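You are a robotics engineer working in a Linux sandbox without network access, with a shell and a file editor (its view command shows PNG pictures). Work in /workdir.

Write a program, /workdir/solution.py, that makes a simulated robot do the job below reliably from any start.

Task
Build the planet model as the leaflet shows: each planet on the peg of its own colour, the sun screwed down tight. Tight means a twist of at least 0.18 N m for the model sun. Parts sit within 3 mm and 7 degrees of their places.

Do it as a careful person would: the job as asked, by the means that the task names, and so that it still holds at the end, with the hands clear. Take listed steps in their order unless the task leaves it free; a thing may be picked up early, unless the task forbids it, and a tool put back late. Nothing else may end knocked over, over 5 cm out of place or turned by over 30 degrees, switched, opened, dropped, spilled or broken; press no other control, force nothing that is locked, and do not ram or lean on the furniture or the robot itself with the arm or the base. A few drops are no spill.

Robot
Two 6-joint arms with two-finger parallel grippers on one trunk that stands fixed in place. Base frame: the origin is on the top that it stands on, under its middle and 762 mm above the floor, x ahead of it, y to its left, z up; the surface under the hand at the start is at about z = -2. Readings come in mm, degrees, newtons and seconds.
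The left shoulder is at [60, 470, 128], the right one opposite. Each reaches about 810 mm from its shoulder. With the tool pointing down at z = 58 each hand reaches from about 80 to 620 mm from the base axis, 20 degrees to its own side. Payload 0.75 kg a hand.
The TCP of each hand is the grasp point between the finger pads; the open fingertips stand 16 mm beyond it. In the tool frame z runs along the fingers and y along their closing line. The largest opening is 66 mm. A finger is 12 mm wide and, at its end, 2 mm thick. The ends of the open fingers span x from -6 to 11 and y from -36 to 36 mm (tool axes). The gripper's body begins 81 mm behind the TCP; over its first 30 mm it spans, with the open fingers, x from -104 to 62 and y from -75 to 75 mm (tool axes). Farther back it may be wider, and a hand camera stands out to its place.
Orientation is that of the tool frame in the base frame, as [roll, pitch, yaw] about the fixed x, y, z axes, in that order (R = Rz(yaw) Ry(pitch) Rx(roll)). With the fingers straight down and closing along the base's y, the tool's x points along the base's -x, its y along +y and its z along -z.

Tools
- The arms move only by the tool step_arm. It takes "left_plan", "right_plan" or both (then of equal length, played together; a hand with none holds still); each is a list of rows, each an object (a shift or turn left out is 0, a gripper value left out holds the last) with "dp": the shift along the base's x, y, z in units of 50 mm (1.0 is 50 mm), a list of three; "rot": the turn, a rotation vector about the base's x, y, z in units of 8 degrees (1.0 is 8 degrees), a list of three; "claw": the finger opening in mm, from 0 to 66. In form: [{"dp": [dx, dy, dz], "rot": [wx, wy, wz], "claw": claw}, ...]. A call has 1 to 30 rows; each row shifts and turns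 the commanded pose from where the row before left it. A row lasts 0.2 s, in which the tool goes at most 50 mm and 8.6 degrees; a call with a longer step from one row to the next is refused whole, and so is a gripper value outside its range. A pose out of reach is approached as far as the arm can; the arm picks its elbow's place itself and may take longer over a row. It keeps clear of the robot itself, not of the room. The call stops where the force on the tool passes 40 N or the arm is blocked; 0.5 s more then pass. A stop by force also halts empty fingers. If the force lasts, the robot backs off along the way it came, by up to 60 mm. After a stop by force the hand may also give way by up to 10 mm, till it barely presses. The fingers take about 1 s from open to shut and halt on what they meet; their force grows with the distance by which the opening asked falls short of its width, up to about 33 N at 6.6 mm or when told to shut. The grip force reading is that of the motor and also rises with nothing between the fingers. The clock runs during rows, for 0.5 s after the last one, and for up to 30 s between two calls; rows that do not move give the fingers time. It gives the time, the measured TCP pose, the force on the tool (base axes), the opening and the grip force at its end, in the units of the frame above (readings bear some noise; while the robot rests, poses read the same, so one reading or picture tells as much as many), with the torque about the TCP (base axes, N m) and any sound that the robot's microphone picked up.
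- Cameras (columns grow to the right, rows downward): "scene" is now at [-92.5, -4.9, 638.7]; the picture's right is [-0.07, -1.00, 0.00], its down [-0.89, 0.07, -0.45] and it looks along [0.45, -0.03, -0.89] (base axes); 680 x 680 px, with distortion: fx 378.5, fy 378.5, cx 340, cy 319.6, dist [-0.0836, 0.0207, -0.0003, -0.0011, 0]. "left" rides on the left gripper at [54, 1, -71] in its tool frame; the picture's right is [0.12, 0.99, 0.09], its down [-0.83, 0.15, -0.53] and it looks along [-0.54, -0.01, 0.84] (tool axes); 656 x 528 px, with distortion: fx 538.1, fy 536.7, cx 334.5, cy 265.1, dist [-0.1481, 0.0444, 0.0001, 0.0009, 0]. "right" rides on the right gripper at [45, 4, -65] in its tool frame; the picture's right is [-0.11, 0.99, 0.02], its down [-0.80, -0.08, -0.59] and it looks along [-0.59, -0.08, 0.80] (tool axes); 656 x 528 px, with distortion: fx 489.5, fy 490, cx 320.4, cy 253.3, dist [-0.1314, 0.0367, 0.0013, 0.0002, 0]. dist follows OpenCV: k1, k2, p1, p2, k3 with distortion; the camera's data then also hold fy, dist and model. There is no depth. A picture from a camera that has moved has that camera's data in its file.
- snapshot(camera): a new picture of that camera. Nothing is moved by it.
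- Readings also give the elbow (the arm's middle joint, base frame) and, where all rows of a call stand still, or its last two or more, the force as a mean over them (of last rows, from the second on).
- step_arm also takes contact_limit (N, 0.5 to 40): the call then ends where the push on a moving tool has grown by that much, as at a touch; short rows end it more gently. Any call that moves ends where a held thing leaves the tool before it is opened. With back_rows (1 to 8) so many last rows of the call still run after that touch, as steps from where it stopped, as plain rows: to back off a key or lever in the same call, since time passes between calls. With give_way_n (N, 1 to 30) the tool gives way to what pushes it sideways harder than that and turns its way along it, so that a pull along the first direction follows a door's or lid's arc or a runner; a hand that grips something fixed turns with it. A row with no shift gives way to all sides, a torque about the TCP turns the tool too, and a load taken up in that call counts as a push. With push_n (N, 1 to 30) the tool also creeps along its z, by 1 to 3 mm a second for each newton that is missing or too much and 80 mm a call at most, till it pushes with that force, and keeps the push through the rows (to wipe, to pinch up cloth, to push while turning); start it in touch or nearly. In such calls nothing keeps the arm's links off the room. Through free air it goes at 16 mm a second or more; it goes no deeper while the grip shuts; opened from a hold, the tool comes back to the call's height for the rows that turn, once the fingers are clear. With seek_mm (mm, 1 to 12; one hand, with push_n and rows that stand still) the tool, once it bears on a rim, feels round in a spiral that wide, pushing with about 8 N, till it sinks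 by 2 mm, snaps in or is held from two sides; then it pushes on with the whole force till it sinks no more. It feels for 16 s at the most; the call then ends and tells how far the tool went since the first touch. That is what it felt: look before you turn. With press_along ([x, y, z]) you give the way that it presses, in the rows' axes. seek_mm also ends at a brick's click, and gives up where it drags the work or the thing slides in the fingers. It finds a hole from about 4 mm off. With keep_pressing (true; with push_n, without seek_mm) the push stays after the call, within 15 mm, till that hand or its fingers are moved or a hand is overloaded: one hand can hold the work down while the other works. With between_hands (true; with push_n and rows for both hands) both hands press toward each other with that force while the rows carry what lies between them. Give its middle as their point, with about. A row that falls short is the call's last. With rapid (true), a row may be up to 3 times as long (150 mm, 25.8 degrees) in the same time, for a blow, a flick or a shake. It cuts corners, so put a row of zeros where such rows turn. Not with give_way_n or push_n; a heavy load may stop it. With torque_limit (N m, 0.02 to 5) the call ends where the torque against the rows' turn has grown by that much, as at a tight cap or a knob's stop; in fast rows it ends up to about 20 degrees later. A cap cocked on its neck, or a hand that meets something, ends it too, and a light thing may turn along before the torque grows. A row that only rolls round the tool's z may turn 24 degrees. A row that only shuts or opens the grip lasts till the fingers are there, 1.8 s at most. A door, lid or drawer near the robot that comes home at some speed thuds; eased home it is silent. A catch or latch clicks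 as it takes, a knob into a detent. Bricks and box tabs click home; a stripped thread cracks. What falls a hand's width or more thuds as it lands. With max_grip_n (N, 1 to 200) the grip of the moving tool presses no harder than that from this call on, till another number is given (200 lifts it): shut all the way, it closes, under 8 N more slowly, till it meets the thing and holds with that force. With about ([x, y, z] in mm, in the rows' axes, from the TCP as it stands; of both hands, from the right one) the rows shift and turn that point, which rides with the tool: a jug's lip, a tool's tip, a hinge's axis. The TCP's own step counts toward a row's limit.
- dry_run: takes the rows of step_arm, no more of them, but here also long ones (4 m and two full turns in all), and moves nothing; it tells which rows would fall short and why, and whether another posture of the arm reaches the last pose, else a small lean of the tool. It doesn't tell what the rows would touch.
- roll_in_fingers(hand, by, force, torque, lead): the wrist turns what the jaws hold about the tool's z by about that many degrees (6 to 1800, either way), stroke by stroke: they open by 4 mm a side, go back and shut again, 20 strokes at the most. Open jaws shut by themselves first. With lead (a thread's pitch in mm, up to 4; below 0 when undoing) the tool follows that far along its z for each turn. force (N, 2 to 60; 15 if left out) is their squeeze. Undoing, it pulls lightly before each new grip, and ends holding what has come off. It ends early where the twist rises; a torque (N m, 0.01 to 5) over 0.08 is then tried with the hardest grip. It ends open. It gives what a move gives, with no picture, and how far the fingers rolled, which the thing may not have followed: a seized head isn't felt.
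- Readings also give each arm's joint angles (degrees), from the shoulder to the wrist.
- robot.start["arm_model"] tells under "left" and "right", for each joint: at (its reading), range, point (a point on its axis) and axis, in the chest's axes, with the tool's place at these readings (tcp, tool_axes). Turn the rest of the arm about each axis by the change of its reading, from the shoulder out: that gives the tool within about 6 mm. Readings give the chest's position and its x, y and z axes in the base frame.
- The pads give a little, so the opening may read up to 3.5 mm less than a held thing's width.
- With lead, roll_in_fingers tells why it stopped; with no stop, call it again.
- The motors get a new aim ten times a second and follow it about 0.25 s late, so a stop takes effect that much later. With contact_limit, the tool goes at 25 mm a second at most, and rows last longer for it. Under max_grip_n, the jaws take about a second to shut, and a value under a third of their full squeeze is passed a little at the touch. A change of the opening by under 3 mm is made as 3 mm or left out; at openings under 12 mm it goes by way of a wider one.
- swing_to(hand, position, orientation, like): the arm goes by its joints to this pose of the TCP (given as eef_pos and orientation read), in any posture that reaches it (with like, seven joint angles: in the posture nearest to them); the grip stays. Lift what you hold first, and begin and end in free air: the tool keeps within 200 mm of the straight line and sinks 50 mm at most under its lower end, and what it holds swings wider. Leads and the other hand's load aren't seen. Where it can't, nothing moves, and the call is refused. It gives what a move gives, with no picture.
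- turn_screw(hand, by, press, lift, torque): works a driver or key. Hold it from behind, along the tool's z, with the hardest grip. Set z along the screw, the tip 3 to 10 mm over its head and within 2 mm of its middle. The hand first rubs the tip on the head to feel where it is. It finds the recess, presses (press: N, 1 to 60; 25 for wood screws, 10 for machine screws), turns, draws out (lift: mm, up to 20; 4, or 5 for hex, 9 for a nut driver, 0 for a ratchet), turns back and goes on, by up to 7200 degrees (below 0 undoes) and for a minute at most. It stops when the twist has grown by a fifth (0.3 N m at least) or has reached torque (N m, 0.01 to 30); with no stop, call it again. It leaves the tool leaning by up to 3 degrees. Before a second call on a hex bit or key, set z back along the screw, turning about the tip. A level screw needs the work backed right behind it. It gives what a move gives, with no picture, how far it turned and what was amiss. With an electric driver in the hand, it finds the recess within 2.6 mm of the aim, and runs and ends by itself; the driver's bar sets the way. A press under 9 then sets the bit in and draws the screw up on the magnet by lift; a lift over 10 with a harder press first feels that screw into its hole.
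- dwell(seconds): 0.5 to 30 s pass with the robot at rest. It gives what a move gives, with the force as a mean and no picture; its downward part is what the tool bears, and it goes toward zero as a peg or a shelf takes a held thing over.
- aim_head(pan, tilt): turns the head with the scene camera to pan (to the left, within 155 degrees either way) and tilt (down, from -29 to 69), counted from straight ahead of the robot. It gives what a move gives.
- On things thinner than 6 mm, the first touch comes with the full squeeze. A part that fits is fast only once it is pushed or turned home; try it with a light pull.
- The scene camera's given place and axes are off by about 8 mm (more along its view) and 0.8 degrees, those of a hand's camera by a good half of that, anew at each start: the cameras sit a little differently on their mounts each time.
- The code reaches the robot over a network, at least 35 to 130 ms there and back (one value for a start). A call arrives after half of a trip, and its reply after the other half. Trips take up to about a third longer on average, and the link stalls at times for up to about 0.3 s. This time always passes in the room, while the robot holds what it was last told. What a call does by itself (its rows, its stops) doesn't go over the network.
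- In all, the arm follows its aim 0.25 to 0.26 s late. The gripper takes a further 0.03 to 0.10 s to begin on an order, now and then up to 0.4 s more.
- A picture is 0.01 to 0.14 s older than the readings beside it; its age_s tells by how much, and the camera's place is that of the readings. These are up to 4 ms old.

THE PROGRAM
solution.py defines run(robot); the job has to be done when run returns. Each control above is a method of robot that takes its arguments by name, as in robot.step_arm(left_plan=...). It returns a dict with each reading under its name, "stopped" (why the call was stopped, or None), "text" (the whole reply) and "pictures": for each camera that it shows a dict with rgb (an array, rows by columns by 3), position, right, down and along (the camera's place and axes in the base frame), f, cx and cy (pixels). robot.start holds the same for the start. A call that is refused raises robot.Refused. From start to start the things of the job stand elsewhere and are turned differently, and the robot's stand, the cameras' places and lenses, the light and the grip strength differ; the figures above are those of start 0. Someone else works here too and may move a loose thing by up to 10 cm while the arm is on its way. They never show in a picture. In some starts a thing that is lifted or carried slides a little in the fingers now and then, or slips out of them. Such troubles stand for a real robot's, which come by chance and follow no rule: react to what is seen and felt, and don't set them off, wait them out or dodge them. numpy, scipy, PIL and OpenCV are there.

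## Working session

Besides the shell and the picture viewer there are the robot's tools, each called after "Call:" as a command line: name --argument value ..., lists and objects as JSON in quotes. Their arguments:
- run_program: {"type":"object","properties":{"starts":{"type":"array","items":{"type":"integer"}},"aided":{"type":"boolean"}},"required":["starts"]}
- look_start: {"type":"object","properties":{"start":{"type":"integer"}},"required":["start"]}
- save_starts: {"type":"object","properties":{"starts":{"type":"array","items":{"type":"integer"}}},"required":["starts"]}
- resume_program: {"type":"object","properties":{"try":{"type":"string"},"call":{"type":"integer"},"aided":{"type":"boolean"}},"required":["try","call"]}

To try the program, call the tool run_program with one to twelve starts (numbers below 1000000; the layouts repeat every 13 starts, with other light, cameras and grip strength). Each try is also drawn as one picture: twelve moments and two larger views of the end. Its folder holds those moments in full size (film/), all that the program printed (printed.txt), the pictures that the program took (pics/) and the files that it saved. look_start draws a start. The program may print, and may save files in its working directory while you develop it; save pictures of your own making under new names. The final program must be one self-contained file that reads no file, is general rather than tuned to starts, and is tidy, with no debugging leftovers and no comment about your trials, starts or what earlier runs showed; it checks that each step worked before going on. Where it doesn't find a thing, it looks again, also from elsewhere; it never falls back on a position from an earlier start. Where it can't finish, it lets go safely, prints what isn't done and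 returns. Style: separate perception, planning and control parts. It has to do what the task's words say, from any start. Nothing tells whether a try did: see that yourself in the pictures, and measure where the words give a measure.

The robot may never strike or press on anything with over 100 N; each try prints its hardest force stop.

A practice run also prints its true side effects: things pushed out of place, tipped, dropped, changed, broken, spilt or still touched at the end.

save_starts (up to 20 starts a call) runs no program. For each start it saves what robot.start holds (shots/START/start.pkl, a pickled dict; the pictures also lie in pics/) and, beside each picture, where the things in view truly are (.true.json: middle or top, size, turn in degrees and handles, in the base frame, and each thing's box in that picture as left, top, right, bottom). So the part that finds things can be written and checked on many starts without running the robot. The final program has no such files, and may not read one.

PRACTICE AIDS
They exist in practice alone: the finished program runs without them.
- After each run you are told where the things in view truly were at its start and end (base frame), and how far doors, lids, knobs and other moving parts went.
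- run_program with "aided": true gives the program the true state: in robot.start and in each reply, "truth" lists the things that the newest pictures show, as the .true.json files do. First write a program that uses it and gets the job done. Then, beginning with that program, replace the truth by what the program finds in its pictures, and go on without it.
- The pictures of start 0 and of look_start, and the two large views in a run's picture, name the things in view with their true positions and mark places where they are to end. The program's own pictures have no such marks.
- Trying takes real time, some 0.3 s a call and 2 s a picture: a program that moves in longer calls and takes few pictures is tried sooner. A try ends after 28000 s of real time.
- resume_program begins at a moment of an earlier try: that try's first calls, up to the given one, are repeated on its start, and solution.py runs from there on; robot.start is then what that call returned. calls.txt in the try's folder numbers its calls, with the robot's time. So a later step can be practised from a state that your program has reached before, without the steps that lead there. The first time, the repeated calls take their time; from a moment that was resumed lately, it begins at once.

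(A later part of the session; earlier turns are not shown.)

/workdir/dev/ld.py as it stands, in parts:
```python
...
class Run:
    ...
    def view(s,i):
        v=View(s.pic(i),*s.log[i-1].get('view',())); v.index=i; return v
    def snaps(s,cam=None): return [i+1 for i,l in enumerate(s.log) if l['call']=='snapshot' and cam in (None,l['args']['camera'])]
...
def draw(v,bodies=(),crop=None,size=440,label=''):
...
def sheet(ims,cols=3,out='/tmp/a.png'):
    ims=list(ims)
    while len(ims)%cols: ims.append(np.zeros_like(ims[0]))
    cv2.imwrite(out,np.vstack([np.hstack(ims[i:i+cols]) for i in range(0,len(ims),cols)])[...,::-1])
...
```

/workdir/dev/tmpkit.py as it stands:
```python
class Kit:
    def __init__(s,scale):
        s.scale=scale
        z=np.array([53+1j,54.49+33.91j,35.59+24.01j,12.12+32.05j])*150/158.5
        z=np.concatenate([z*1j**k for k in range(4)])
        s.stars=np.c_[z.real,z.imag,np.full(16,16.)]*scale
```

```bash
cd /workdir; cat dev/src/c_xbench.py dev/src/d_plan.py
```

```text
# ---- Keeping track of things whose place is known ------------------------------------

class Bench:
    """What is known of where things are."""

    def __init__(self):
        self.kit = Kit(0.97)
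        self.table = 0.0
        self.base = None
        self.trays = {}
        self.loose = {}         # the poses of the parts that lie about
        self.mounted = {}       # the poses of the mounted parts on their carriers
        self.mishaps = []       # tool poses in which the present step has gone wrong

    def pose_of(self, name):
        if name in self.mounted:
            return self.pose_of(self.kit.parts[name].carrier) @ self.mounted[name]
        return self.base if name == 'base' else self.loose[name]

    def seat_of(self, part):
        return self.pose_of(part.carrier) @ part.seat

    def shape_of(self, names, frame=np.eye(4)):
        """The named parts as one shape in the given frame."""
        return [solid for name in names
                for solid in placed(self.kit.parts[name].shape, inverse(frame) @ self.pose_of(name))]

    def solids(self, but=None):
        """The trays and all parts but one."""
        walls = [wall for tray in self.trays.values() for wall in tray.walls]
        names = () if self.base is None else ('base', *self.mounted, *self.loose)
        return walls + self.shape_of(name for name in names if name != but)

    def off_seat(self, part):
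        """A loose part's pose against its seat."""
        return inverse(self.seat_of(part)) @ self.loose[part.name]

    def is_on_seat(self, part):
        """Whether a loose part is as far down on its seat as it goes without screwing."""
        if part.name not in self.loose:
            return False
        off = self.off_seat(part)
        return np.linalg.norm(off[:2, 3]) < 3 + part.thread and off[2, 3] < 2.4 + part.thread and tilt_of(off) < 6

    def book(self, part):
        """Takes a loose part as mounted from now on."""
        self.mounted[part.name] = part.seat @ pose(rot=rot_z(yaw_of(self.off_seat(part))))
        del self.loose[part.name]
        self.mishaps.clear()

    def level_base(self):
        """Drops what former views have added to the base's height and tilt."""
        self.base = levelled(raised(self.base, self.table - self.base[2, 3]))

    def _with_model_at(self, view, start, prior, covers):
        """The fit of the model about a pose of its base, with the poses of the mounted parts that go with it."""
        trial = copy.copy(self)
        trial.base, trial.mounted = start, dict(self.mounted)
        trial._track_arms(view, covers, 1.0)
        shape = trial.shape_of(['base', *trial.mounted], start)
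        fit = fit_shape(view, shape, start, prior, covers + self.shape_of(self.loose), 8.0)
        trial.base = fit.pose
        trial._track_arms(view, covers, 0.3)
        note('model', view, shape, fit, self.base)
        return fit, trial.mounted

    def _load_of(self, arm):
        """The names of an arm and of the planets on it."""
        return [arm] + [name for name in self.mounted if self.kit.parts[name].carrier == arm]

    def _track_arms(self, view, covers, doubt):
        """The arms have some play on the post."""
        for name in [name for name in ARMS if name in self.mounted]:
            part, load = self.kit.parts[name], self._load_of(name)
            shape = self.shape_of(load, self.pose_of(name))
            others = covers + self.shape_of(other for other in ['base', *self.mounted] if other not in load)
            T = best_twist(view, shape, self.seat_of(part), turns_about(UP, 10), others)
            fit = fit_shape(view, shape, T, trust(doubt, (0.3, 0.3, 3)), others)
            if fit.holds(0.5, 50):
                self.mounted[name] = pose(part.seat[:3, 3], rot_z(yaw_of(inverse(self.base) @ fit.pose)))

    def _turned_like_arms(self, view, base, covers):
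        """A pose of the base, turned so that the mounted arms lie on most edges."""
        total = np.zeros(360)
        for name in [name for name in ARMS if name in self.mounted]:
            shape, seat = self.shape_of(self._load_of(name), self.pose_of(name)), self.kit.parts[name].seat
            scores = np.concatenate([twist_scores(view, shape, base @ pose(rot=rot_z(np.radians(yaw))) @ seat,
                                                  turns_about(UP, 7, 1), covers) for yaw in range(7, 360, 15)])
            total += np.max([np.roll(scores, play) - 0.002 * play ** 2 for play in range(-6, 7)], axis=0)
        return base @ pose(rot=rot_z(np.radians(total.argmax())))

    def find_model(self, view):
        """Finds the model wherever it stands in the view."""
        self.level_base()
        start, covers = self.base, self.shape_of(self.loose)
        if self.mounted:
            base = self.kit.parts['base']
            start = spot_rim(view, base, self.base)
            if start is None:
                return False
            start = fit_shape(view, base.shape[:2], start, trust((5, 5, 1), 0.2), covers, 8.0).pose
            start = self._turned_like_arms(view, levelled(start), covers)
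        return self._settle_model(view, start, [], 6 if self.mounted else np.inf)

    def track_model(self, view, covers, reach):
        """Corrects the poses of the base and its arms; False if the model is not within reach mm of its place."""
        shape = self.shape_of(['base', *self.mounted], self.base)
        shifts = level_shifts(view, self.base, reach)
        return self._settle_model(view, best_twist(view, shape, self.base, shifts, covers + self.shape_of(self.loose)),
                                  covers, reach + 2)

    def _settle_model(self, view, start, covers, reach):
        """Fits the model about a pose, or where the base's stars put it if that is within reach mm of there."""
        stars = locate_by_stars(view, self.kit, start, (1.5, 0.005))
        if stars and stars[1] >= 6 + len(self.mounted) // 2 and np.linalg.norm((stars[0] - start)[:3, 3]) < reach:
            start, prior = stars[0], trust(0.4, (0.2, 0.2, 0.05))
        elif np.isinf(reach):
            return False
        else:
            prior = trust((3, 3, 1.5), (0.3, 0.3, 0.2))
        fit, mounted = self._with_model_at(view, start, prior, covers)
        dbg('   model', show(fit.pose), stars and stars[1])
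        found = fit.holds(0.45, 70) or fit.holds(0.38, 500)
        if found:
            self.base, self.mounted = fit.pose, mounted
        return found

    def track_seat(self, view, part, covers):
        """A part's seat, measured on its carrier if the view shows enough of that."""
        if part.carrier == 'base':
            return self.seat_of(part)
        carrier, start = self.kit.parts[part.carrier], self.pose_of(part.carrier)
        prior = trust(0.4, (0.4, 0.4, 2)) if carrier.kind == 'arm' else trust((2, 2, 0.7), 0.3)
        fit = fit_shape(view, carrier.shape, start, prior, covers + self.solids(carrier.name), 9.0)
        note('carrier', view, carrier.shape, fit, start)
        return (fit.pose if fit.holds(0.5, 35) else start) @ part.seat

    def track_loose(self, view, part, reach):
        """Corrects a loose part's pose; False if it is not within reach mm of it, or lies differently."""
        at, others = self.loose[part.name], self.solids(part.name)
        T = best_twist(view, part.shape, at, level_shifts(view, at, reach), others)
        if part.kind == 'arm':
            T = best_twist(view, part.shape, T, turns_about(UP, 4), others)
        standing = part.kind == 'globe' and tilt_of(at) < 3
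        fit = fit_shape(view, part.shape, T, trust((8, 8, 5), 0.5 if standing else 2), others, 8.0)
        note('loose ' + part.name, view, part.shape, fit, at)
        if not fit.holds(0.5, 60):
            return False
        if part.kind == 'globe' and np.linalg.norm((fit.pose - at)[:3, 3]) > 4.5:
            stem = fit_shape(view, part.shape[1:2], fit.pose, trust(0.3, 1), others + placed(part.shape[::2], fit.pose))
            colour = likeness(ball_tint(view, fit.pose[:3, 3], part.shape[0].radius), part.name)
            dbg('   stem', round(stem.support, 2), stem.count, 'colour', round(colour, 2))
            if colour < 0.1 or (stem.count >= 12 and stem.support < 0.35):
                return False
        self.loose[part.name] = fit.pose
        return True

    def track_tray(self, view, side, covers, reach):
        """Corrects a tray's place by its rim near the tool; gives how well that shows, or NaN if out of sight."""
        tray = self.trays[side]
        rim = rectangle(tray.width, tray.length)[0]
        rim = carry(tray.place, np.c_[rim.real, rim.imag, np.full(len(rim), Tray.HEIGHT - 2)])
        rim = rim[(np.linalg.norm((rim - view.tool[:3, 3])[:, :2], axis=1) < 120) & view.shows(view.project(rim))]
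        rim = rim[~hidden_by(covers + self.shape_of(self.loose), view.eye, rim, 3.0)]
        if len(rim) < 10:
            return np.nan
        shifts = grid((-reach, reach, 15), (-reach, reach, 15), (0, 0, 1))
        pixels = view.project((rim + shifts[:, None]).reshape(-1, 3)).reshape(len(shifts), -1, 2)
        scores = likeness(view.sample(view.tint, pixels), 'tray').mean(axis=1) - 0.01 * np.linalg.norm(shifts, axis=1)
        dbg('   tray', len(rim), scores.max(), shifts[scores.argmax()])
        if scores.max() > 0.4:
            tray.place = shifted(tray.place, shifts[scores.argmax()])
        return scores.max()

    def fit_on_seat(self, view, part):
        """The fit of a part on its seat or anywhere on the way down to it."""
        seat, others = self.seat_of(part), self.solids(part.name)
        twists = np.outer(np.arange(0, part.travel + 3, 0.5), np.r_[UP, 0, 0, 0])
        if part.kind == 'arm':
            twists = (twists[::2, None] + turns_about(UP, 6, 1)).reshape(-1, 6)
        start = best_twist(view, part.shape, seat, twists, others)
        fit = fit_shape(view, part.shape, start, trust((0.5, 0.5, 5), 3), others, 7.0)
        note('on seat ' + part.name, view, part.shape, fit, seat)
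        return fit

    def find_on_seat(self, view, part):
        """Notes a part's pose if the view shows it on its seat or on the way down to it."""
        fit = self.fit_on_seat(view, part)
        found = fit.holds(0.5, 50) and np.linalg.norm((fit.pose - self.seat_of(part))[:2, 3]) < 3 + part.thread
        if found:
            self.loose[part.name] = fit.pose
        return found


def fit_in_fingers(view, part, held):
    """The fit of a part that is held about so in the tool; it may have slid and swung between the pads."""
    start, axes = view.tool @ held, view.tool[:3, :3]
    prior = trust((2, 1, 2), (1.5, 1, 3), axes)
    slides = grid((-8, 8, 33), (-0.6, 0.6, 3), (-6, 12, 37)) @ np.c_[axes.T, np.zeros((3, 3))]
    fits = [fit_shape(view, part.shape, start, prior, first_reach=9.0)]
    for swing in np.radians([0, -7, 7, -14, 14, -22, 22, -30, 30]):
        if any(fit.holds(0.58 if swing else 0.8) for fit in fits):
            break
        T = best_twist(view, part.shape, nudged(start, np.r_[0, 0, 0, axes[:, 1] * swing]), slides)
        fits.append(fit_shape(view, part.shape, fit_shape(view, part.shape, T, prior, first_reach=14.0).pose, prior))
    fit = max(fits, key=lambda fit: fit.support * min(fit.count, 60))
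    if part.kind == 'globe':
        askew = turns_about(np.cross(axes[:, 1], fit.pose[:3, 2]), 0 if fit.holds(0.8) else 36, 12)
        swung = [nudged(fit.pose, a + b) for a in turns_about(axes[:, 1], 24, 6) for b in askew]
        other = max((fit_shape(view, part.shape, T, prior, first_reach=7.0) for T in swung), key=Fit.merit)
        fit = other if other.merit() > fit.merit() + 8 else fit
    note('held ' + part.name, view, part.shape, fit, start, len(fits))
    return fit

# ======================================================================================
# Planning
# ======================================================================================

HAND_BODY = np.vstack([grid((34, 66, 4), (-18, 18, 4), (-81, -54, 3)),
                       grid((-30, 40, 5), (-75, 75, 11), (-105, -81, 2)),
                       grid((-104, -30, 6), (-30, 30, 5), (-105, -81, 2)),
                       grid((-35, 35, 3), (-35, 35, 3), (-230, -130, 4))])
TRUNK = [Drum(0, 45, 0, 700), Drum(0, 62, 0, 20)]
FAR_EDGE = 480.0                    # beyond this x the bench is taken up by other people's things
MODEL_YAW = np.radians(-135)        # turned so, the model lets the left hand hold each arm square to its hub


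def keep_outs(hand, bench):
    """The trunk, the shoulder of the hand's arm and the space behind the trays."""
    shoulder = placed([Drum(0, 62, 0, 200), Drum(0, 100, 0, 70)], pose(hand.chain.shoulder * [1, 1, 0]))
    return TRUNK + shoulder + [tray.backdrop for tray in bench.trays.values()]


def finger_points(opening):
    """Points on the fingers, in the tool's axes."""
    mix = np.vstack([np.eye(4), [.5, 0, .5, 0], [0, .5, 0, .5], [.5, .5, 0, 0]])
    depths = FINGER_TIP - 88 * np.linspace(0, 1, 14) ** 1.4
    return np.vstack([mix @ finger_section(z, side, opening) for z in depths for side in (-1, 1)])


def opening_for(part):
    return min(part.width + 16, 66)


def awkwardness(hand, tool, openings, rise, solids, bench):
    """How unfit a tool pose is for work between two openings: infinite where the hand can't be there and above."""
    q = hand.calibration.readings_for(tool, 4)
    if q is None or not hand.reaches(raised(tool, rise), 4):
        return np.inf
    body = carry(tool, HAND_BODY)
    points = np.vstack([body] + [carry(tool, finger_points(opening)) for opening in np.linspace(*openings, 3)])
    points = np.vstack([points, points + 15 * UP])
    gaps = np.array([body[:, 2].min() - bench.table - 5] + [solid.distance(points).min() for solid in solids])
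    stretch = np.linalg.norm(tool[:3, 3] + rise * UP - tool[:3, 2] * Chain.HAND - hand.chain.shoulder)
    tray = bench.trays[hand.side]
    beyond_tray = body[:, 0].max() - tray.place[0, 3] - tray.width / 2 - 10
    excess = [*(7 - gaps) / 2, (2.5 - gaps.min()) / 0.7, (stretch - 555) / 20, (stretch - 586) / 4, beyond_tray / 25,
              (q[2] - 2.6) / 0.08, abs(q[3]) / 0.9, (0.6 - q[4]) / 0.2, abs(q[5]) / 2.5, (abs(q[5]) - 2.75) / 0.08]
    repeats = sum(np.linalg.norm(twist_between(tool, other) / np.repeat([30, 0.4], 3)) < 1 for other in bench.mishaps)
    return np.sum(np.maximum(excess, 0) ** 2) + 3 * repeats


def blindness(hand, part, held):
    """A penalty for a way of holding a globe that keeps the hand's camera from seeing its foot and the peg below."""
    rim = part.shape[1].radius * round_about(48)
    points = carry(held, np.c_[rim.real, rim.imag, np.full(48, -part.foot)])
    camera, solids = hand.camera(), placed(part.shape, held)
    hidden = hidden_by(solids[::2], camera.eye, points, 1.0) | hidden_by(solids[1:2], camera.eye, points, -0.1)
    framed = camera.frames(camera.project(points), 10)
    useless = framed.mean() < 0.3 or held[0, 2] > 0.1 or abs(held[1, 2]) > 0.3
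    return 25 * max(0.3 - np.mean(framed & ~hidden), 0) + 40 * useless


def globe_grips(part, at):
    """Tool poses that take a globe by its ball, each after its penalty."""
    tilt = np.radians(tilt_of(at))
    lying = tilt > 0.4
    room = max(part.width / 2, part.foot * np.cos(tilt) + part.shape[1].radius * np.sin(tilt)) - 1.2
    first = np.degrees(np.arctan2(at[1, 2], at[0, 2])) if lying else 0
    pitches = (-44, -38, -30, -20, 0, 20, 38) if lying else (6, 12, 17, 22, 28, 35, 44)
    depths = {room: 0, 5: 5} if lying else {6: 4, 9: 2, part.foot - 9.5: 0}
    for heading, pitch in itertools.product(first + np.arange(0, 360, 15), pitches):
        rot, penalty = tool_rot(heading, pitch), (pitch / (40 if lying else 25)) ** 2
        tool = pose(at[:3, 3] - rot @ [4.5, 0, 3.0], rot)
        below = at[2, 3] - carry(tool, finger_section(FINGER_TIP, 1, 0))[:, 2].min()
        back = (UP - rot[:, 2]) / (1 - rot[2, 2])
        askew = abs(rot[:, 1] @ at[:3, 2])
        if askew < 0.6:
            for depth, more in depths.items():
                yield penalty + 40 * askew ** 2 + more, shifted(tool, back * max(below - depth, 0))


def flat_grips(part, at, table):
    """Tool poses that take an arm by its hub, the base by its post or the ring by its rim, each after its penalty."""
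    pitches = {0: 0, 10: 0.2, 20: 0.8, 30: 2, 40: 5, -12: 1, -22: 2.5}
    for heading, pitch in itertools.product(range(0, 360, 15 if part.kind == 'ring' else 90), pitches):
        over_bar = part.kind == 'arm' and bool(part.hub_turn or heading % 180)
        tip = 6.8 if over_bar else {'arm': 2.5, 'base': 36.0, 'ring': -0.5 if at[2, 3] > table + 9 else 1.2}[part.kind]
        rot = tool_rot(heading + np.degrees(part.hub_turn), pitch)
        lean = np.sin(np.radians(pitch))
        yield (pitches[pitch] + 2 * over_bar,
               at @ pose((tip + 5 * abs(lean)) * UP - rot @ [3.5 + 3 * lean, 0, FINGER_TIP], rot))


@dataclass
class Goal:
    pose: np.ndarray
    final: bool             # the part's seat, as against a resting place on the way to it
    penalty: float = 0.0


@dataclass
class Transfer:
    cost: float
    hand: object = None
    grip: np.ndarray = None         # the tool's pose when it takes the part
    release: np.ndarray = None      # and when it sets it down
    goal: Goal = None


def resting_places(hand, part, bench):
    """Goals on the free table beside the trunk, where a globe can be stood up or laid in a handier way."""
    spots = grid((95, 55, 3), (200, 260, 3), (bench.table, bench.table, 1)) * [1, np.sign(hand.chain.shoulder[1]), 1]
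    spot = max(spots, key=lambda spot: min(gap_to(bench.solids(part.name), spot[None]), 65))
    goals = [Goal(pose(spot + part.foot * UP), False, 14.0)]
    if part.kind == 'globe':
        goals += [Goal(pose(spot + part.width / 2 * UP, part.lying(azimuth)), False, 28.0) for azimuth in (-0.4, 0.4)]
    return goals


def release_for(hand, part, held, goal, bench):
    """The least awkward tool pose that sets a part, held so, down at a goal; it is given after its cost."""
    solids = near(bench.solids(part.name) + keep_outs(hand, bench), goal.pose)
    spins = np.angle(round_about(24)) if part.kind in ('globe', 'ring') or not goal.final else [0]

    def cost(tool):
        cramped = 0 if goal.final else max(12 - gap_to(solids, carry(tool @ held, part.surface)), 0)
        return awkwardness(hand, tool, (part.width, part.width + 8), part.travel + 14, solids, bench) + cramped ** 2

    tool = min((goal.pose @ pose(rot=rot_z(spin)) @ inverse(held) for spin in spins), key=cost)
    blind = blindness(hand, part, held) if part.kind == 'globe' and goal.final else 0
    return cost(tool) + goal.penalty + blind, tool


def near(solids, place):
    """Those of the solids that a hand at work at this place might touch."""
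    return [solid for solid in solids if solid.distance(place[None, :3, 3] + 60 * UP)[0] < 230]


def plan_transfer(hand, part, goals, bench):
    """The least awkward way for a hand to take a part to one of the goals."""
    at = bench.pose_of(part.name)
    solids = near(bench.solids(part.name) + keep_outs(hand, bench), at)
    grips = [(penalty + awkwardness(hand, tool, (part.width, opening_for(part)), 40, solids, bench), tool)
             for penalty, tool in (globe_grips(part, at) if part.kind == 'globe' else flat_grips(part, at, bench.table))]
    best, releases = Transfer(np.inf), {}
    for (cost, grip), goal in itertools.product(sorted(grips, key=lambda grip: grip[0]), goals):
        if cost + goal.penalty >= best.cost:
            continue
        held = inverse(grip) @ at
        if part.kind in ('globe', 'ring'):
            held = held @ pose(rot=rot_z(np.arctan2(-held[1, 0], held[1, 1])))
        key = (id(goal), *np.round(held[:3, :3], 2).ravel(), *np.round(held[:3, 3]))
        if key not in releases:
            releases[key] = release_for(hand, part, held, goal, bench)
        more, release = releases[key]
        if np.isfinite(more):
            more += 0.3 * abs(hand.joints_for(grip)[5] - hand.joints_for(release)[5])
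        if cost + more < best.cost:
            best = Transfer(cost + more, hand, grip, release, goal)
    return best


def vantage(hand, release, bench):
    """A pose near that of release from which the camera sees the seat and much of the model past the held part."""
    part, camera = hand.part, hand.camera(hand.opening)
    model, seat = bench.shape_of(['base', *bench.mounted]), bench.seat_of(part)
    tip = carry(seat, (part.travel - part.foot - 8) * UP)
    load = placed(part.shape, hand.held)
    local = np.vstack([HAND_BODY, finger_points(hand.opening), carry(hand.held, part.surface)])
    back = unit(release[:3, 0] * [1, 1, 0])

    def merit(offset):
        tool = shifted(release, offset @ [back, np.cross(UP, back), UP] + part.travel * UP)
        if not hand.reaches(tool, 4):
            return -np.inf
        points = carry(tool, visible_outline(camera, model, inverse(tool), load)[0])
        close = np.sum(np.linalg.norm(points - tip, axis=1) < 22)
        cramped = max(10 - gap_to(model + keep_outs(hand, bench), carry(tool, local)), 0)
        return min(close / 15, 5) + min(len(points) / 80, 5) - np.linalg.norm(offset) / 25 - cramped

    best = max(grid((-15, 45, 5), (-28, 28, 3), (14, 38, 2)), key=merit)
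    return shifted(release, best @ [back, np.cross(UP, back), UP] + part.travel * UP)


def building_site(hands, bench):
    """A pose for the base that both hands reach well and where neither it nor its lowest arm meets a tray."""
    base, arm = bench.kit.parts['base'], bench.kit.parts[LEAFLET_ORDER[0]]
    points = np.vstack([base.surface, carry(arm.seat, arm.surface)])
    solids = bench.solids('base')

    def cost(T):
        far = max(np.linalg.norm((T[:3, 3] - hand.chain.shoulder)[:2]) for hand in hands)
        excess = [(far - 490) / 30, (230 - np.linalg.norm(T[:2, 3])) / 15, (17 - gap_to(solids, carry(T, points))) / 3]
        return np.sum(np.maximum(excess, 0) ** 2)

    sites = grid((170, 280, 23), (-140, 40, 37), (bench.table, bench.table, 1))
    return min((pose(site, rot_z(MODEL_YAW)) for site in sites), key=cost)


def stand_off(hand, tool, height, bench):
    """A free pose above and behind the given one, from which the camera still looks at the same spot."""
    if height > 60:
        pitch = np.arctan2(-tool[2, 0], -tool[2, 2])
        upright = tool @ pose(rot=rot_y(max(pitch - np.radians(15), 0)))
        tool = upright if hand.reaches(upright) else tool
    back = tool[:3, :3] @ (hand.calibration.mount[:3, 3] - [4, 0, 14])
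    aside = unit(back * [1, 1, 0]) * min(np.linalg.norm(back[:2]) / max(back[2], 1), 1.0)
    poses = [shifted(tool, height * share * (UP + slant * aside)) for share in (1, 0.7, 0.4) for slant in (1, 0.5, 0)]
    solids = keep_outs(hand, bench) + near(bench.solids(), tool)
    local = np.vstack([HAND_BODY, finger_points(hand.opening)])
    reachable = [T for T in poses if hand.reaches(T)] or [raised(tool, 0.4 * height)]
    return max(reachable, key=lambda T: min(gap_to(solids, carry(T, local)), 5))


def aimed_at(hand, target, heading, pitch, roll, distance, bench):
    """A reachable pose from which the camera sees the target, or None; heading counts from the arm's direction."""
    away = target - hand.chain.shoulder
    mount = hand.calibration.mount
    for k in range(16):
        rot = tool_rot(np.degrees(np.arctan2(away[1], away[0])) + heading * max(1 - k / 14, 0), pitch + 3 * k, roll)
        tool = pose(target - rot @ (mount[:3, 2] * distance + mount[:3, 3]) - rot[:, 0] * [15, 15, 0], rot)
        tool[2, 3] = max(tool[2, 3], 110)
        body = carry(tool, HAND_BODY)
        if hand.reaches(tool, 12) and gap_to(keep_outs(hand, bench), body) > 10 and body[:, 0].max() < FAR_EDGE:
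            return tool
    return None


def lifted_clear(hand, q, solids, floor, margin):
    """The posture q with the shoulder turned back till hand and load are above floor and margin mm off the solids."""
    local = np.vstack([HAND_BODY, finger_points(hand.opening),
                       carry(hand.held, hand.part.surface) if hand.part else finger_points(66 - hand.opening / 2)])
    for _ in range(20):
        tool = hand.calibration.tool(q)
        points = carry(tool, local)
        lack = max(floor - points[:, 2].min(), margin - gap_to(solids, points))
        if lack <= 0:
            break
        q = q - np.eye(6)[1] * (lack + 4) / np.linalg.norm((tool[:3, 3] - hand.chain.shoulder)[:2])
    return q


def pushed_clear(hand, q, bench):
    """The posture q with the hand pushed ahead of the trunk, or back from behind a tray, as far as is needed."""
    for solids, push in ((TRUNK, 4.0), ([tray.backdrop for tray in bench.trays.values()], -4.0)):
        for _ in range(40):
            tool = hand.calibration.tool(q)
            if gap_to(solids, carry(tool, HAND_BODY)) > 3:
                break
            q = q + np.r_[np.linalg.solve(hand.chain.jacobian(q, tool[:3, 3])[:3, :3], [push, 0, 0]), 0, 0, 0]
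    return q


def retreat(hand, bench):
    """A free and reachable pose well above the hand's present one, or None."""
    tool = hand.calibration.tool(pushed_clear(hand, hand.q, bench))
    rises = np.linspace(max(bench.table + 180 - tool[2, 3], 0), 0, 5, endpoint=False)
    return next((raised(tool, rise) for rise in rises if hand.reaches(raised(tool, rise))), None)


def route(hand, goal, bench):
    """Joint readings along a way to the posture goal that rises, swings evenly over all that is known and sinks."""
    knots = np.linspace(hand.q, goal, 15)
    solids = bench.solids()
    floor = bench.table + (40 if hand.part else 90)
    for _ in range(2):
        knots = np.array([pushed_clear(hand, q, bench) for q in knots])
        lifts = np.array([q[1] - lifted_clear(hand, q, solids, floor, 18)[1] for q in knots])
        knots[:, 1] -= np.maximum.reduce([lifts, np.r_[lifts[1:], 0], np.r_[0, lifts[:-1]]])
    knots = np.vstack([hand.q, knots, goal])
    twists = np.array([twist_between(*pair) for pair in itertools.pairwise(map(hand.chain.forward, knots))])
    rows = np.maximum(np.linalg.norm(twists[:, :3] * [1, 1, 1.4], axis=1) / 34,
                      np.linalg.norm(twists[:, 3:], axis=1) / 0.125)
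    way = np.r_[0, np.cumsum(rows + 1e-6)]
    speeds = np.r_[0.4, np.ones(int(way[-1])), 0.6, 0.25]
    stops = np.cumsum(speeds) / speeds.sum() * way[-1]
    return list(np.array([np.interp(stops, way, joint) for joint in knots.T]).T)


class Aim:
    """A belief of how far a peg lies from where it is seen; each miss makes the places round it less likely."""

    PLACES = grid((-3, 3, 25), (-3, 3, 25), (0, 0, 1))

    def __init__(self):
        self.belief = (1 + np.sum(self.PLACES ** 2, axis=1) / 2.5) ** -3

    def _nearness(self, place, reach):
        return np.exp(-np.sum((self.PLACES - place)[:, :2] ** 2, axis=1) / reach ** 2)

    def missed(self, place):
        self.belief *= 1 - 0.85 * self._nearness(place, 0.75)

    def best(self):
        return max(self.PLACES, key=lambda place: self.belief @ self._nearness(place, 0.9))
```

```bash
cd /workdir; cat dev/src/e_hand.py; cat dev/ld.py; cat dev/mk.sh; ls dev
```

```text
# ======================================================================================
# Control
# ======================================================================================

class Trouble(Exception):
    """A step did not work out."""


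class Hand:
    """One arm with its gripper and camera. Poses given to it and by it are true ones, as far as calibrated.

    A joint moves only once its motor's aim leads it by more than its friction allows. The hand keeps track of
    the aim and adds the needed lead to each move.
    """

    FRICTION = np.radians([0.155, 0.28, 0.43, 0.14, 0.19, 0.12])
    FRICTION_PER_LOAD = np.radians([0, 0.074, 0, 0, 0, 0])
    DROOP_PER_LOAD = np.radians([0, 0.15, 0.12, 0, 0, 0])
    SCATTER = np.radians(0.12) * np.vstack([np.random.default_rng(0).normal(size=(24, 6)) * side for side in (-1, 1)])

    def __init__(self, robot, side):
        self.robot, self.side = robot, side
        self.chain = Chain(robot.start['arm_model'][side], robot.start['chest position'])
        self.part = self.held = None        # what the hand holds, and its pose in the tool
        self._read(robot.start)
        self.aim = self.q
        self.pressing = 0.0                 # how far below the tool its command lies while something bears it
        self.picture = robot.start['pictures'].get(side) or robot.snapshot(camera=side)['pictures'][side]
        self.calibration = Calibration(self.chain, inverse(self.chain.forward(self.q)) @ stated_pose(self.picture))

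    def _read(self, reply):
        stated = pose(reply[self.side + '_eef_pos'],
                      Rotation.from_euler('xyz', reply[self.side + '_orientation'], degrees=True).as_matrix())
        q = np.radians(np.delete(reply[self.side + '_joint angles'], 2))
        noise = np.r_[0.1, 0.1, 0.1, np.radians([0.05, 0.05, 0.05])]
        rates = np.vstack([self.chain.jacobian(q, stated[:3, 3]) / noise[:, None], np.eye(6) / np.radians(0.04)])
        miss = np.r_[twist_between(self.chain.forward(q), stated) / noise, np.zeros(6)]
        self.q = q + np.linalg.lstsq(rates, miss, rcond=None)[0]
        self.opening = reply[self.side + '_gripper_width']
        self.lift = reply.get(self.side + '_mean force', reply[self.side + '_force'])[2]
        self.twist = -stated[:3, 2] @ reply[self.side + '_ft_torque']

    @property
    def tool(self):
        return self.calibration.tool(self.q)

    @property
    def load(self):
        """The solids of what the hand holds."""
        return placed(self.part.shape, self.tool @ self.held) if self.part else []

    @property
    def mouth(self):
        """Where the hole in the underside of the held part is, in the tool's axes."""
        return carry(self.held, -self.part.foot * UP)

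    def camera(self, opening=None):
        """The hand's camera in the tool's axes, with the fingers in its picture if their opening is given."""
        return Camera(self.picture, self.calibration.mount, None if opening is None else pose(), opening)

    def look(self):
        picture = self.robot.snapshot(camera=self.side)['pictures'][self.side]
        return View(picture, self.calibration.camera(self.q), self.tool, self.opening)

    def reaches(self, tool, spare=3.0):
        return self.calibration.readings_for(tool, spare) is not None

    def joints_for(self, tool):
        q = self.calibration.readings_for(tool, 1.5)
        if q is None:
            raise Trouble(f'the {self.side} hand cannot reach {np.round(tool[:3, 3])}')
        return q

    def _friction(self, q):
        return self.FRICTION + self.FRICTION_PER_LOAD * np.abs(self.chain.gravity(q))

    def _droop(self, q):
        return self.DROOP_PER_LOAD * self.chain.gravity(q)

    def _step(self, rows, expected_stop=None, **options):
        """Plays rows and says whether all were played; any stop but the expected kind is trouble."""
        for first in range(0, len(rows), 30):
            try:
                reply = self.robot.step_arm(**{self.side + '_plan': rows[first:first + 30]}, **options)
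            except self.robot.Refused as refusal:
                raise Trouble(f'a move of the {self.side} hand was refused: {refusal}') from None
            self._read(reply)
            if reply['stopped']:
                self.aim = self.q + self._droop(self.q)
                if expected_stop and expected_stop in reply['stopped']:
                    return False
                raise Trouble(reply['stopped'])
        return True

    def follow(self, path, claw=None, free=True):
        """Runs through a list of joint readings, one row each; free says that nothing will hold the tool back."""
        aims, anchor, expected, way = [self.aim], self.q, self.q, np.zeros(6)
        for q in path:
            moving = np.abs(q - anchor) > np.radians(0.08)
            way = np.where(moving, np.sign(q - anchor), way)
            anchor = np.where(moving, q, anchor)
            friction = self._friction(q)
            aims.append(q + way * friction)
            expected = np.clip(expected, aims[-1] - friction, aims[-1] + friction)
        rows = []
        for a, b in itertools.pairwise(self.chain.forward(q - self._droop(q)) for q in aims):
            twist = twist_between(a, b) / np.repeat([50.0, np.radians(8)], 3)
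            count = int(max(np.linalg.norm(twist[:3]), np.linalg.norm(twist[3:]))) + 1
            rows += [{'dp': list(twist[:3] / count), 'rot': list(twist[3:] / count)} for _ in range(count)]
        if claw is not None:
            rows[0]['claw'] = float(claw)
        self.pressing = 0.0
        self._step(rows + [{}])
        surprise = (self.q - expected) * free
        self.aim = aims[-1] + surprise - 0.5 * np.clip(surprise, -0.007, 0.007)
        if np.abs(surprise).max() > np.radians(4):
            self.aim = self.q + self._droop(self.q)
            raise Trouble(f'the {self.side} hand fell short of its goal')

    def slide(self, *goals, step=15.0, free=True):
        """Goes straight to one pose after the other, by step mm or a third as many degrees a row."""
        path = []
        for start, goal in itertools.pairwise([self.tool, *goals]):
            twist = twist_between(start, goal)
            count = int(max(np.linalg.norm(twist[:3]), 3 * np.degrees(np.linalg.norm(twist[3:]))) / step) + 1
            path += [self.joints_for(nudged(start, twist * k / count)) for k in range(1, count + 1)]
        self.follow(path, free=free)

    def nudge(self, *shifts, point=(0, 0, 0)):
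        """Shifts a point that rides with the tool by rows that do not turn, which is the arm's finest move.

        The rows are chosen to miss least on average, which leaves joints at rest that need not move.
        """
        q, friction, stated = self.q, self._friction(self.q), self.chain.forward(self.q)
        per_mm = np.linalg.inv(self.chain.jacobian(q, stated[:3, 3]))[:, :3]
        rates = self.chain.jacobian(q, carry(stated, point))[:3]

        def outcome(aim):
            return (0.98 * (np.clip(q, aim - friction, aim + friction) - q) + 0.02 * (aim - self.aim)) @ rates.T

        def misses(order):
            miss = outcome(aim + per_mm @ order + self.SCATTER) - wanted
            return np.r_[miss[:, :2].ravel() / len(miss) ** 0.5, 0.6 * miss[:, 2].mean(), 0.03 * (order - shift)]

        rows, aim, wanted = [], self.aim, outcome(self.aim)
        for shift in shifts:
            wanted = wanted + shift
            start = min(shift + grid(*[(-4, 4, 5)] * 3), key=lambda order: np.sum(misses(order) ** 2))
            order = least_squares(misses, start).x
            aim = aim + per_mm @ order
            count = int(np.linalg.norm(order) / 4) + 1
            rows += [{'dp': list(order / 50 / count)}] * count
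        self._step(rows + [{}] * 3)
        lag = (rates @ (self.q - q) - outcome(aim))[2]
        self.aim, self.pressing = aim, lag if lag + self.lift / 2 > 2.5 else 0.0
        if not self.pressing:
            moved = np.abs(self.q - q) > np.radians(0.1)
            ahead = np.where(moved & (len(shifts) == 1), np.sign(self.q - q), np.clip((aim - self.q) / friction, -1, 1))
            self.aim = self.q + ahead * friction

    def bring(self, point, target):
        """Nudges a point that rides with the tool to a target and gives how far it is then off to the side."""
        self.nudge(target - carry(self.tool, point), point=point)
        dbg('   bring', target - carry(self.tool, point))
        if self.lift > 8:
            raise Trouble(f'the {self.side} hand has met something')
        return np.linalg.norm((target - carry(self.tool, point))[:2])

    def lower(self, way, point=(0, 0, 0)):
        """Goes down till something bears the tool, which is expected after way mm; False if nothing does."""
        floor = self.tool[2, 3] - way
        for _ in range(20):
            self.nudge(-np.clip(self.tool[2, 3] - self.pressing - floor + 2, 2, 6) * UP, point=point)
            dbg('   lower', round(self.tool[2, 3] - floor, 1), 'press', round(self.pressing, 1), self.lift)
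            if self.pressing + self.lift / 2 > 5:
                return True
            if self.tool[2, 3] < floor - 3.5:
                break
        return False

    @property
    def roll_angle(self):
        """The last joint's angle in degrees, counted the way that a screw is tightened."""
        return np.degrees(self.chain.sense * self.q[5])

    def roll(self, degrees, step=22.0, **options):
        """Turns the last joint, step degrees a row; False if a limit on the torque ended that."""
        count = int(abs(degrees) / step) + 1
        axis = self.chain.forward(self.aim - self._droop(self.aim))[:3, 2]
        self.aim = self.aim + np.eye(6)[5] * self.chain.sense * np.radians(degrees)
        return self._step([{'rot': list(axis * degrees / count / 8)}] * count + [{}], 'torque', **options)

    def set_fingers(self, opening):
        self._step([{'claw': float(np.clip(opening, 0, 66))}, {}, {}])
        if opening:
            self.aim = np.clip(self.aim, self.q - self._friction(self.q), self.q + self._friction(self.q))

import pickle,os,glob
_src=sorted(glob.glob('/workdir/dev/src/*.py'))
for _f in _src: exec(compile(open(_f).read(),_f,'exec'))
if 'Kit' not in globals(): exec(open('/workdir/dev/tmpkit.py').read())
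np.set_printoptions(precision=2,suppress=True,linewidth=220)
class Run:
    def __init__(s,name):
        s.dir=f'/workdir/runs/{name}'; d=pickle.load(open(s.dir+'/log.pkl','rb')); s.log=d['log']; s.notes=d['notes']; s.start=d['start']
    def pic(s,i):
        p=dict(list(s.log[i-1]['reply']['pictures'].values())[0]); p['rgb']=cv2.imdecode(np.frombuffer(p['rgb'],np.uint8),1); return p
    def view(s,i):
        v=View(s.pic(i),*s.log[i-1].get('view',())); v.index=i; return v
    def snaps(s,cam=None): return [i+1 for i,l in enumerate(s.log) if l['call']=='snapshot' and cam in (None,l['args']['camera'])]
    def truth(s,i=None):
        T={t['name']:t for t in s.start.get('truth',[])}
        for l in s.log[:i]: T.update({t['name']:t for t in l['reply'].get('truth',[])})
        return T
def draw(v,bodies=(),crop=None,size=440,label=''):
    pts=[visible_outline(v,sh,T,[s for b in bodies if b[0] is not sh for s in placed(*b)])[1] for sh,T in bodies]
    if crop is None: c=np.array([328,264.]); h=328
    elif crop=='auto':
        P=pts[0] if len(pts[0]) else np.array([[0,0],[656,528.]]); c=(P.min(0)+P.max(0))/2; h=(P.max(0)-P.min(0)).max()/2+15
    else: c=v.project(crop[0])[0]; h=crop[1]*v.matrix[0,0]/np.linalg.norm(crop[0]-v.eye)
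    k=size/(2*h); M=np.array([[k,0,size/2-k*c[0]],[0,k,size/2-k*c[1]]])
    im=cv2.warpAffine(v.rgb,M,(size,size),flags=cv2.INTER_CUBIC if k>1 else cv2.INTER_LINEAR)
    for P,col in zip(pts,[(0,255,0),(255,0,0)]+[(0,255,255)]*30):
        for p in P@M[:,:2].T+M[:,2]: cv2.circle(im,tuple(np.round(p*16).astype(int)),10,col,-1,cv2.LINE_AA,4)
    im=np.ascontiguousarray(im[::-1,::-1]) if v.tool is not None else im
    cv2.putText(im,f'{getattr(v,"index","")} {label}',(3,14),0,0.45,(255,255,0),1,cv2.LINE_AA)
    return im
def sheet(ims,cols=3,out='/tmp/a.png'):
    ims=list(ims)
    while len(ims)%cols: ims.append(np.zeros_like(ims[0]))
    cv2.imwrite(out,np.vstack([np.hstack(ims[i:i+cols]) for i in range(0,len(ims),cols)])[...,::-1])
import time
QUIET=[False]
def dbg(*a):
    if not QUIET[0]: print(*a)
def note(what,view,shape,fit,start,*more): dbg('  fit',what,np.round(twist_between(start,fit.pose)*[1,1,1,57,57,57],1),round(fit.support,2),fit.count,*more)
def show(T): return f'{np.round(T[:3,3],1)} yaw {np.degrees(yaw_of(T)):.1f} tilt {np.round(np.degrees(T[:2,2]),1)}'
def manner(T): return f'h{np.degrees(np.arctan2(-T[0,1],T[1,1])):.0f}p{np.degrees(np.arctan2(-T[2,0],-T[2,2])):.0f}'
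def truth(n): return ''
class _Fake:
    def __init__(s,start): s.start=start
def job_at(r,k):
    """the job as it was when its k-th part was begun"""
    S=r.notes['states'][k]; st=dict(r.start); st.setdefault('arm_model',S['model'])
    st['pictures']=dict(st['pictures'])
    for side in ('left','right'):
        if side not in st['pictures']: st['pictures'][side]=r.pic(r.snaps(side)[0])
    j=Job(_Fake(st))
    b=j.bench; b.kit=Kit(S['scale']); b.table=S['table']; b.base=S['base']; b.loose=dict(S['loose']); b.mounted=dict(S['mounted']); b.trays={k:Tray(*v[:2],{'left':34,'right':95}[k]) for k,v in S['trays'].items()}
    for h,(v,m,f,a) in zip(j.crew.hands,S['hands']): h.calibration=Calibration(h.chain,m,v); h.calibration.frame=f; h.aim=h.q=a
    j.call=S['call']
    return j
#!/bin/bash
cd /workdir; cat dev/src/*.py dev/harness.py "$@" > solution.py; python -m py_compile solution.py; python -m pyflakes solution.py 2>/dev/null
ba.py
cmd.py
crop.py
d.sh
dims.py
e1.py
e2.py
e3.py
e4.py
e5.py
e6.py
ed.py
fits.py
harness.py
j1.py
k1.py
kin.py
lag.py
lag2.py
ld.py
mk.sh
mont.py
play.py
play2.py
r.sh
release.py
replay.py
s.sh
simnudge.py
small.py
src
src_014
src_020
src_old
t_find.py
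t_find2.py
tmpkit.py
vis.py
xlib.py
```

```bash
cd /workdir; cat dev/harness.py | head -150; cat > /tmp/v.py <<'E'
exec(open('/workdir/dev/ld.py').read())
r=Run('022_start61')
print([i for i in r.snaps() if 140<i<230])
sheet([draw(r.view(i),size=500) for i in (152,155,157,163,186,227)],3)
E
python /tmp/v.py
```

```text
# ---- development harness ----
import pickle as _pk, traceback as _tb, time as _time, glob as _glob
np.set_printoptions(precision=2,suppress=True,linewidth=220)
_LOG=[]; _DBG=open('dbg.txt','w'); _TRUTH={}; _T0=_time.time(); NOTES={'fits':[],'states':[]}; _LAST={}
TRUE={'base':'star base','sun':'model sun','ring':'planet ring',**{n:n+' orbit arm' for n in ARMS},**{n:'planet '+n for n in PLANETS}}
def dbg(*a):
    print(f'[{len(_LOG)}]',*[round(float(x),2) if isinstance(x,(float,np.floating)) else x for x in a],file=_DBG); _DBG.flush()
def show(T): return f'{np.round(T[:3,3],1)} yaw {np.degrees(yaw_of(T)):.1f} tilt {np.round(np.degrees(T[:2,2]),1)}'
def manner(T): return f'h{np.degrees(np.arctan2(-T[0,1],T[1,1])):.0f}p{np.degrees(np.arctan2(-T[2,0],-T[2,2])):.0f}'
def force(h): return _LAST['r'][h.side+'_force']
def truth(n):
    t=_TRUTH.get(TRUE[n]); return t and f"<{n} {[int(x) for x in t['centre']]} y{t['yaw']:.0f} t{t['tilt']}>"
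def note(what,view,shape,fit,start,*more):
    NOTES['fits'].append((view.index,what,visible_outline(view,shape,fit.pose)[1].astype(np.float32)))
    dbg('  fit',what,np.round(twist_between(start,fit.pose)*[1,1,1,57,57,57],1),round(fit.support,2),fit.count,*more)
class _Robot:
    def __init__(s,r):
        s._r=r; s.start=dict(r.start); s.Refused=r.Refused; _LAST['r']=r.start; _TRUTH.update({t['name']:t for t in r.start.get('truth',[])})
    def __getattr__(s,n):
        f=getattr(s._r,n)
        def g(**k):
            if len(_LOG)>globals().get('CAP',1100): raise _Stop()
            r=f(**k); c=dict(r); _TRUTH.update({t['name']:t for t in r.get('truth',[])})
            if 'left_force' in r: _LAST['r']=r
            c['pictures']={h:{a:(b if a!='rgb' else cv2.imencode('.png',b,[cv2.IMWRITE_PNG_COMPRESSION,1])[1].tobytes()) for a,b in p.items()} for h,p in r.get('pictures',{}).items()}
            _LOG.append(dict(call=n,args=k,reply=c))
            extra=[l for l in r['text'].split('\n') if not l.startswith(('left_','right_','t:','chest','head pan','taken','left joints allow','right joints allow','stops so far'))]
            if extra: dbg('  ROBOT',n,extra)
            return r
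        return g
_vi=View.__init__
def _vinit(s,picture,camera=None,tool=None,opening=None):
    _vi(s,picture,camera,tool,opening)
    if _LOG and _LOG[-1]['call']=='snapshot': _LOG[-1]['view']=(camera,tool,opening); s.index=len(_LOG)
View.__init__=_vinit
def _state(j):
    b=j.bench
    return _pk.loads(_pk.dumps(dict(call=len(_LOG),t=_LAST['r']['t'],key=[_LAST['r'][h.side+'_eef_pos'] for h in j.crew.hands],scale=b.kit.scale,table=b.table,base=b.base,loose=b.loose,mounted=b.mounted,
        trays={k:(t.place,t.length) for k,t in b.trays.items()},out=[h.side for h in j.crew.out],last=j.last_seen,model=j.crew.robot.start['arm_model'],
        hands=[(h.calibration.values,h.calibration.stated_mount,h.calibration.frame,h.aim) for h in j.crew.hands])))
def _restore(j,S):
    b=j.bench; b.kit=Kit(S['scale']); b.table=S['table']; b.base=S['base']; b.loose=dict(S['loose']); b.mounted=dict(S['mounted']); b.trays={k:Tray(*v[:2],{'left':34,'right':95}[k]) for k,v in S['trays'].items()}
    j.crew.out=[h for h in j.crew.hands if h.side in S['out']]; j.last_seen=S['last']
    for h,(v,m,f,a) in zip(j.crew.hands,S['hands']): h.calibration=Calibration(h.chain,m,v); h.calibration.frame=f; h.aim=a
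_mount=Job.mount
class _Stop(Exception): pass
def _m(j,name):
    NOTES['states'].append(_state(j)); _pk.dump(NOTES['states'],open('states.pkl','wb'))
    dbg('=====',name,'t',_LAST['r']['t'],'real',round(_time.time()-_T0),'cpu',round(_time.process_time()))
    if name==globals().get('STOP_AT'): raise _Stop()
    _mount(j,name)
Job.mount=_m
_run=run
def run(robot):
    R=_Robot(robot)
    try:
        if robot.start['t']>5:
            key=np.array([robot.start[s+'_eef_pos'] for s in ('left','right')])
            S=min((S for f in _glob.glob('/workdir/runs/*/states.pkl') for S in _pk.load(open(f,'rb'))),key=lambda S:np.abs(key-S['key']).sum())
            dbg('resumed',S['call'],S['t'],robot.start['t'],np.abs(key-S['key']).sum()); R.start.setdefault('arm_model',S['model'])
            Job.prepare=lambda j:_restore(j,S)
        _run(R)
    except _Stop: pass
    except Exception: print(_tb.format_exc()[-700:]); dbg(_tb.format_exc())
    finally:
        dbg('END',_LAST['r']['t'],'real',round(_time.time()-_T0),'cpu',round(_time.process_time()))
        _pk.dump(dict(log=_LOG,notes=NOTES,start={k:v for k,v in robot.start.items()}),open('log.pkl','wb'))
[142, 148, 150, 152, 155, 157, 163, 165, 167, 181, 186, 188, 190, 194, 196, 198, 201, 203, 205, 207, 209, 212, 214, 217, 219, 221, 225, 227, 229]
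```

View /tmp/a.png

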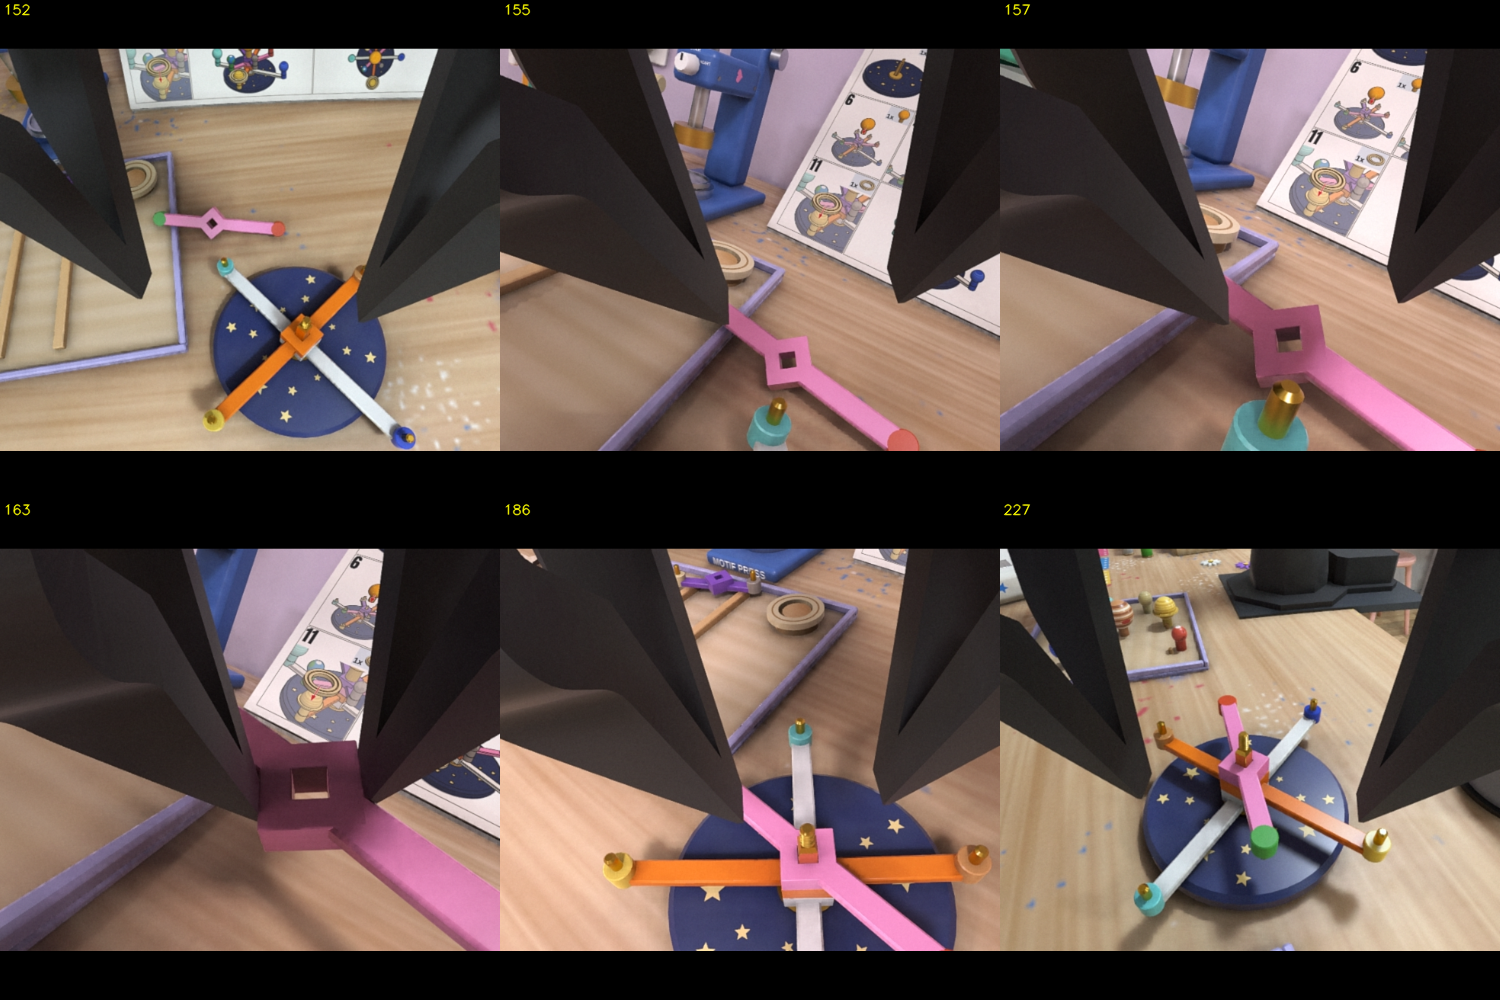

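```bash
cd /workdir; for d in runs/01[4-9]_* runs/02*; do n=$(grep -c ===== $d/dbg.txt 2>/dev/null); echo -n "$(basename $d)($n): "; awk '/=====/{p=$3} /TROUBLE.*left the tool/{printf "%s ", p}' $d/dbg.txt 2>/dev/null; echo -n "| "; done; echo; cat dev/ed.py; sed -n 312,320p dev/src/c_view.py; cp -r dev/src dev/src_022
```

```text
014_start0(5): | 014_start11(4): | 014_start5(10): pink | 014_start7(6): | 015_start7(10): | 016_start7(5): jupiter | 017_start7(0): | 018_start7(0): | 019_start1(14): orange | 019_start2(14): | 019_start3(14): | 019_start4(14): | 020_start45(14): | 020_start47(14): | 020_start48(14): | 020_start49(12): | 021_start52(14): | 021_start57(14): uranus | 021_start59(14): | 021_start62(15): earth | 021_start63(14): white | 021_start64(14): saturn | 022_start61(14): pink | 022_start68(14): | 022_start70(14): | 022_start75(14): | 022_start76(14): | 

import os; os.chdir('/workdir/dev/src')
def sub(path, old, new, count=1):
    s=open(path).read()
    assert old in s, (path, old[:60])
    open(path,'w').write(s.replace(old,new,count))
def between(path, a, b, new):
    s=open(path).read(); i=s.index(a); j=s.index(b,i+1) if b else len(s)
    open(path,'w').write(s[:i]+new+s[j:])
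    pick = np.arange(len(pixels)), merit.argmax(axis=1)
    bend = np.minimum(before[pick] - 2 * here[pick] + after[pick], -1e-6)
    return steps[2:-2][pick[1]] + np.clip(0.25 * (before[pick] - after[pick]) / bend, -0.5, 0.5), clearness[pick]


def twist_scores(view, shape, T, twists, others=()):
    """For each twist of the pose T, how well it lays the shape's outline on edges, up to 1."""
    points, _, normals = visible_outline(view, shape, T, others)
    if len(points) < 10:
```

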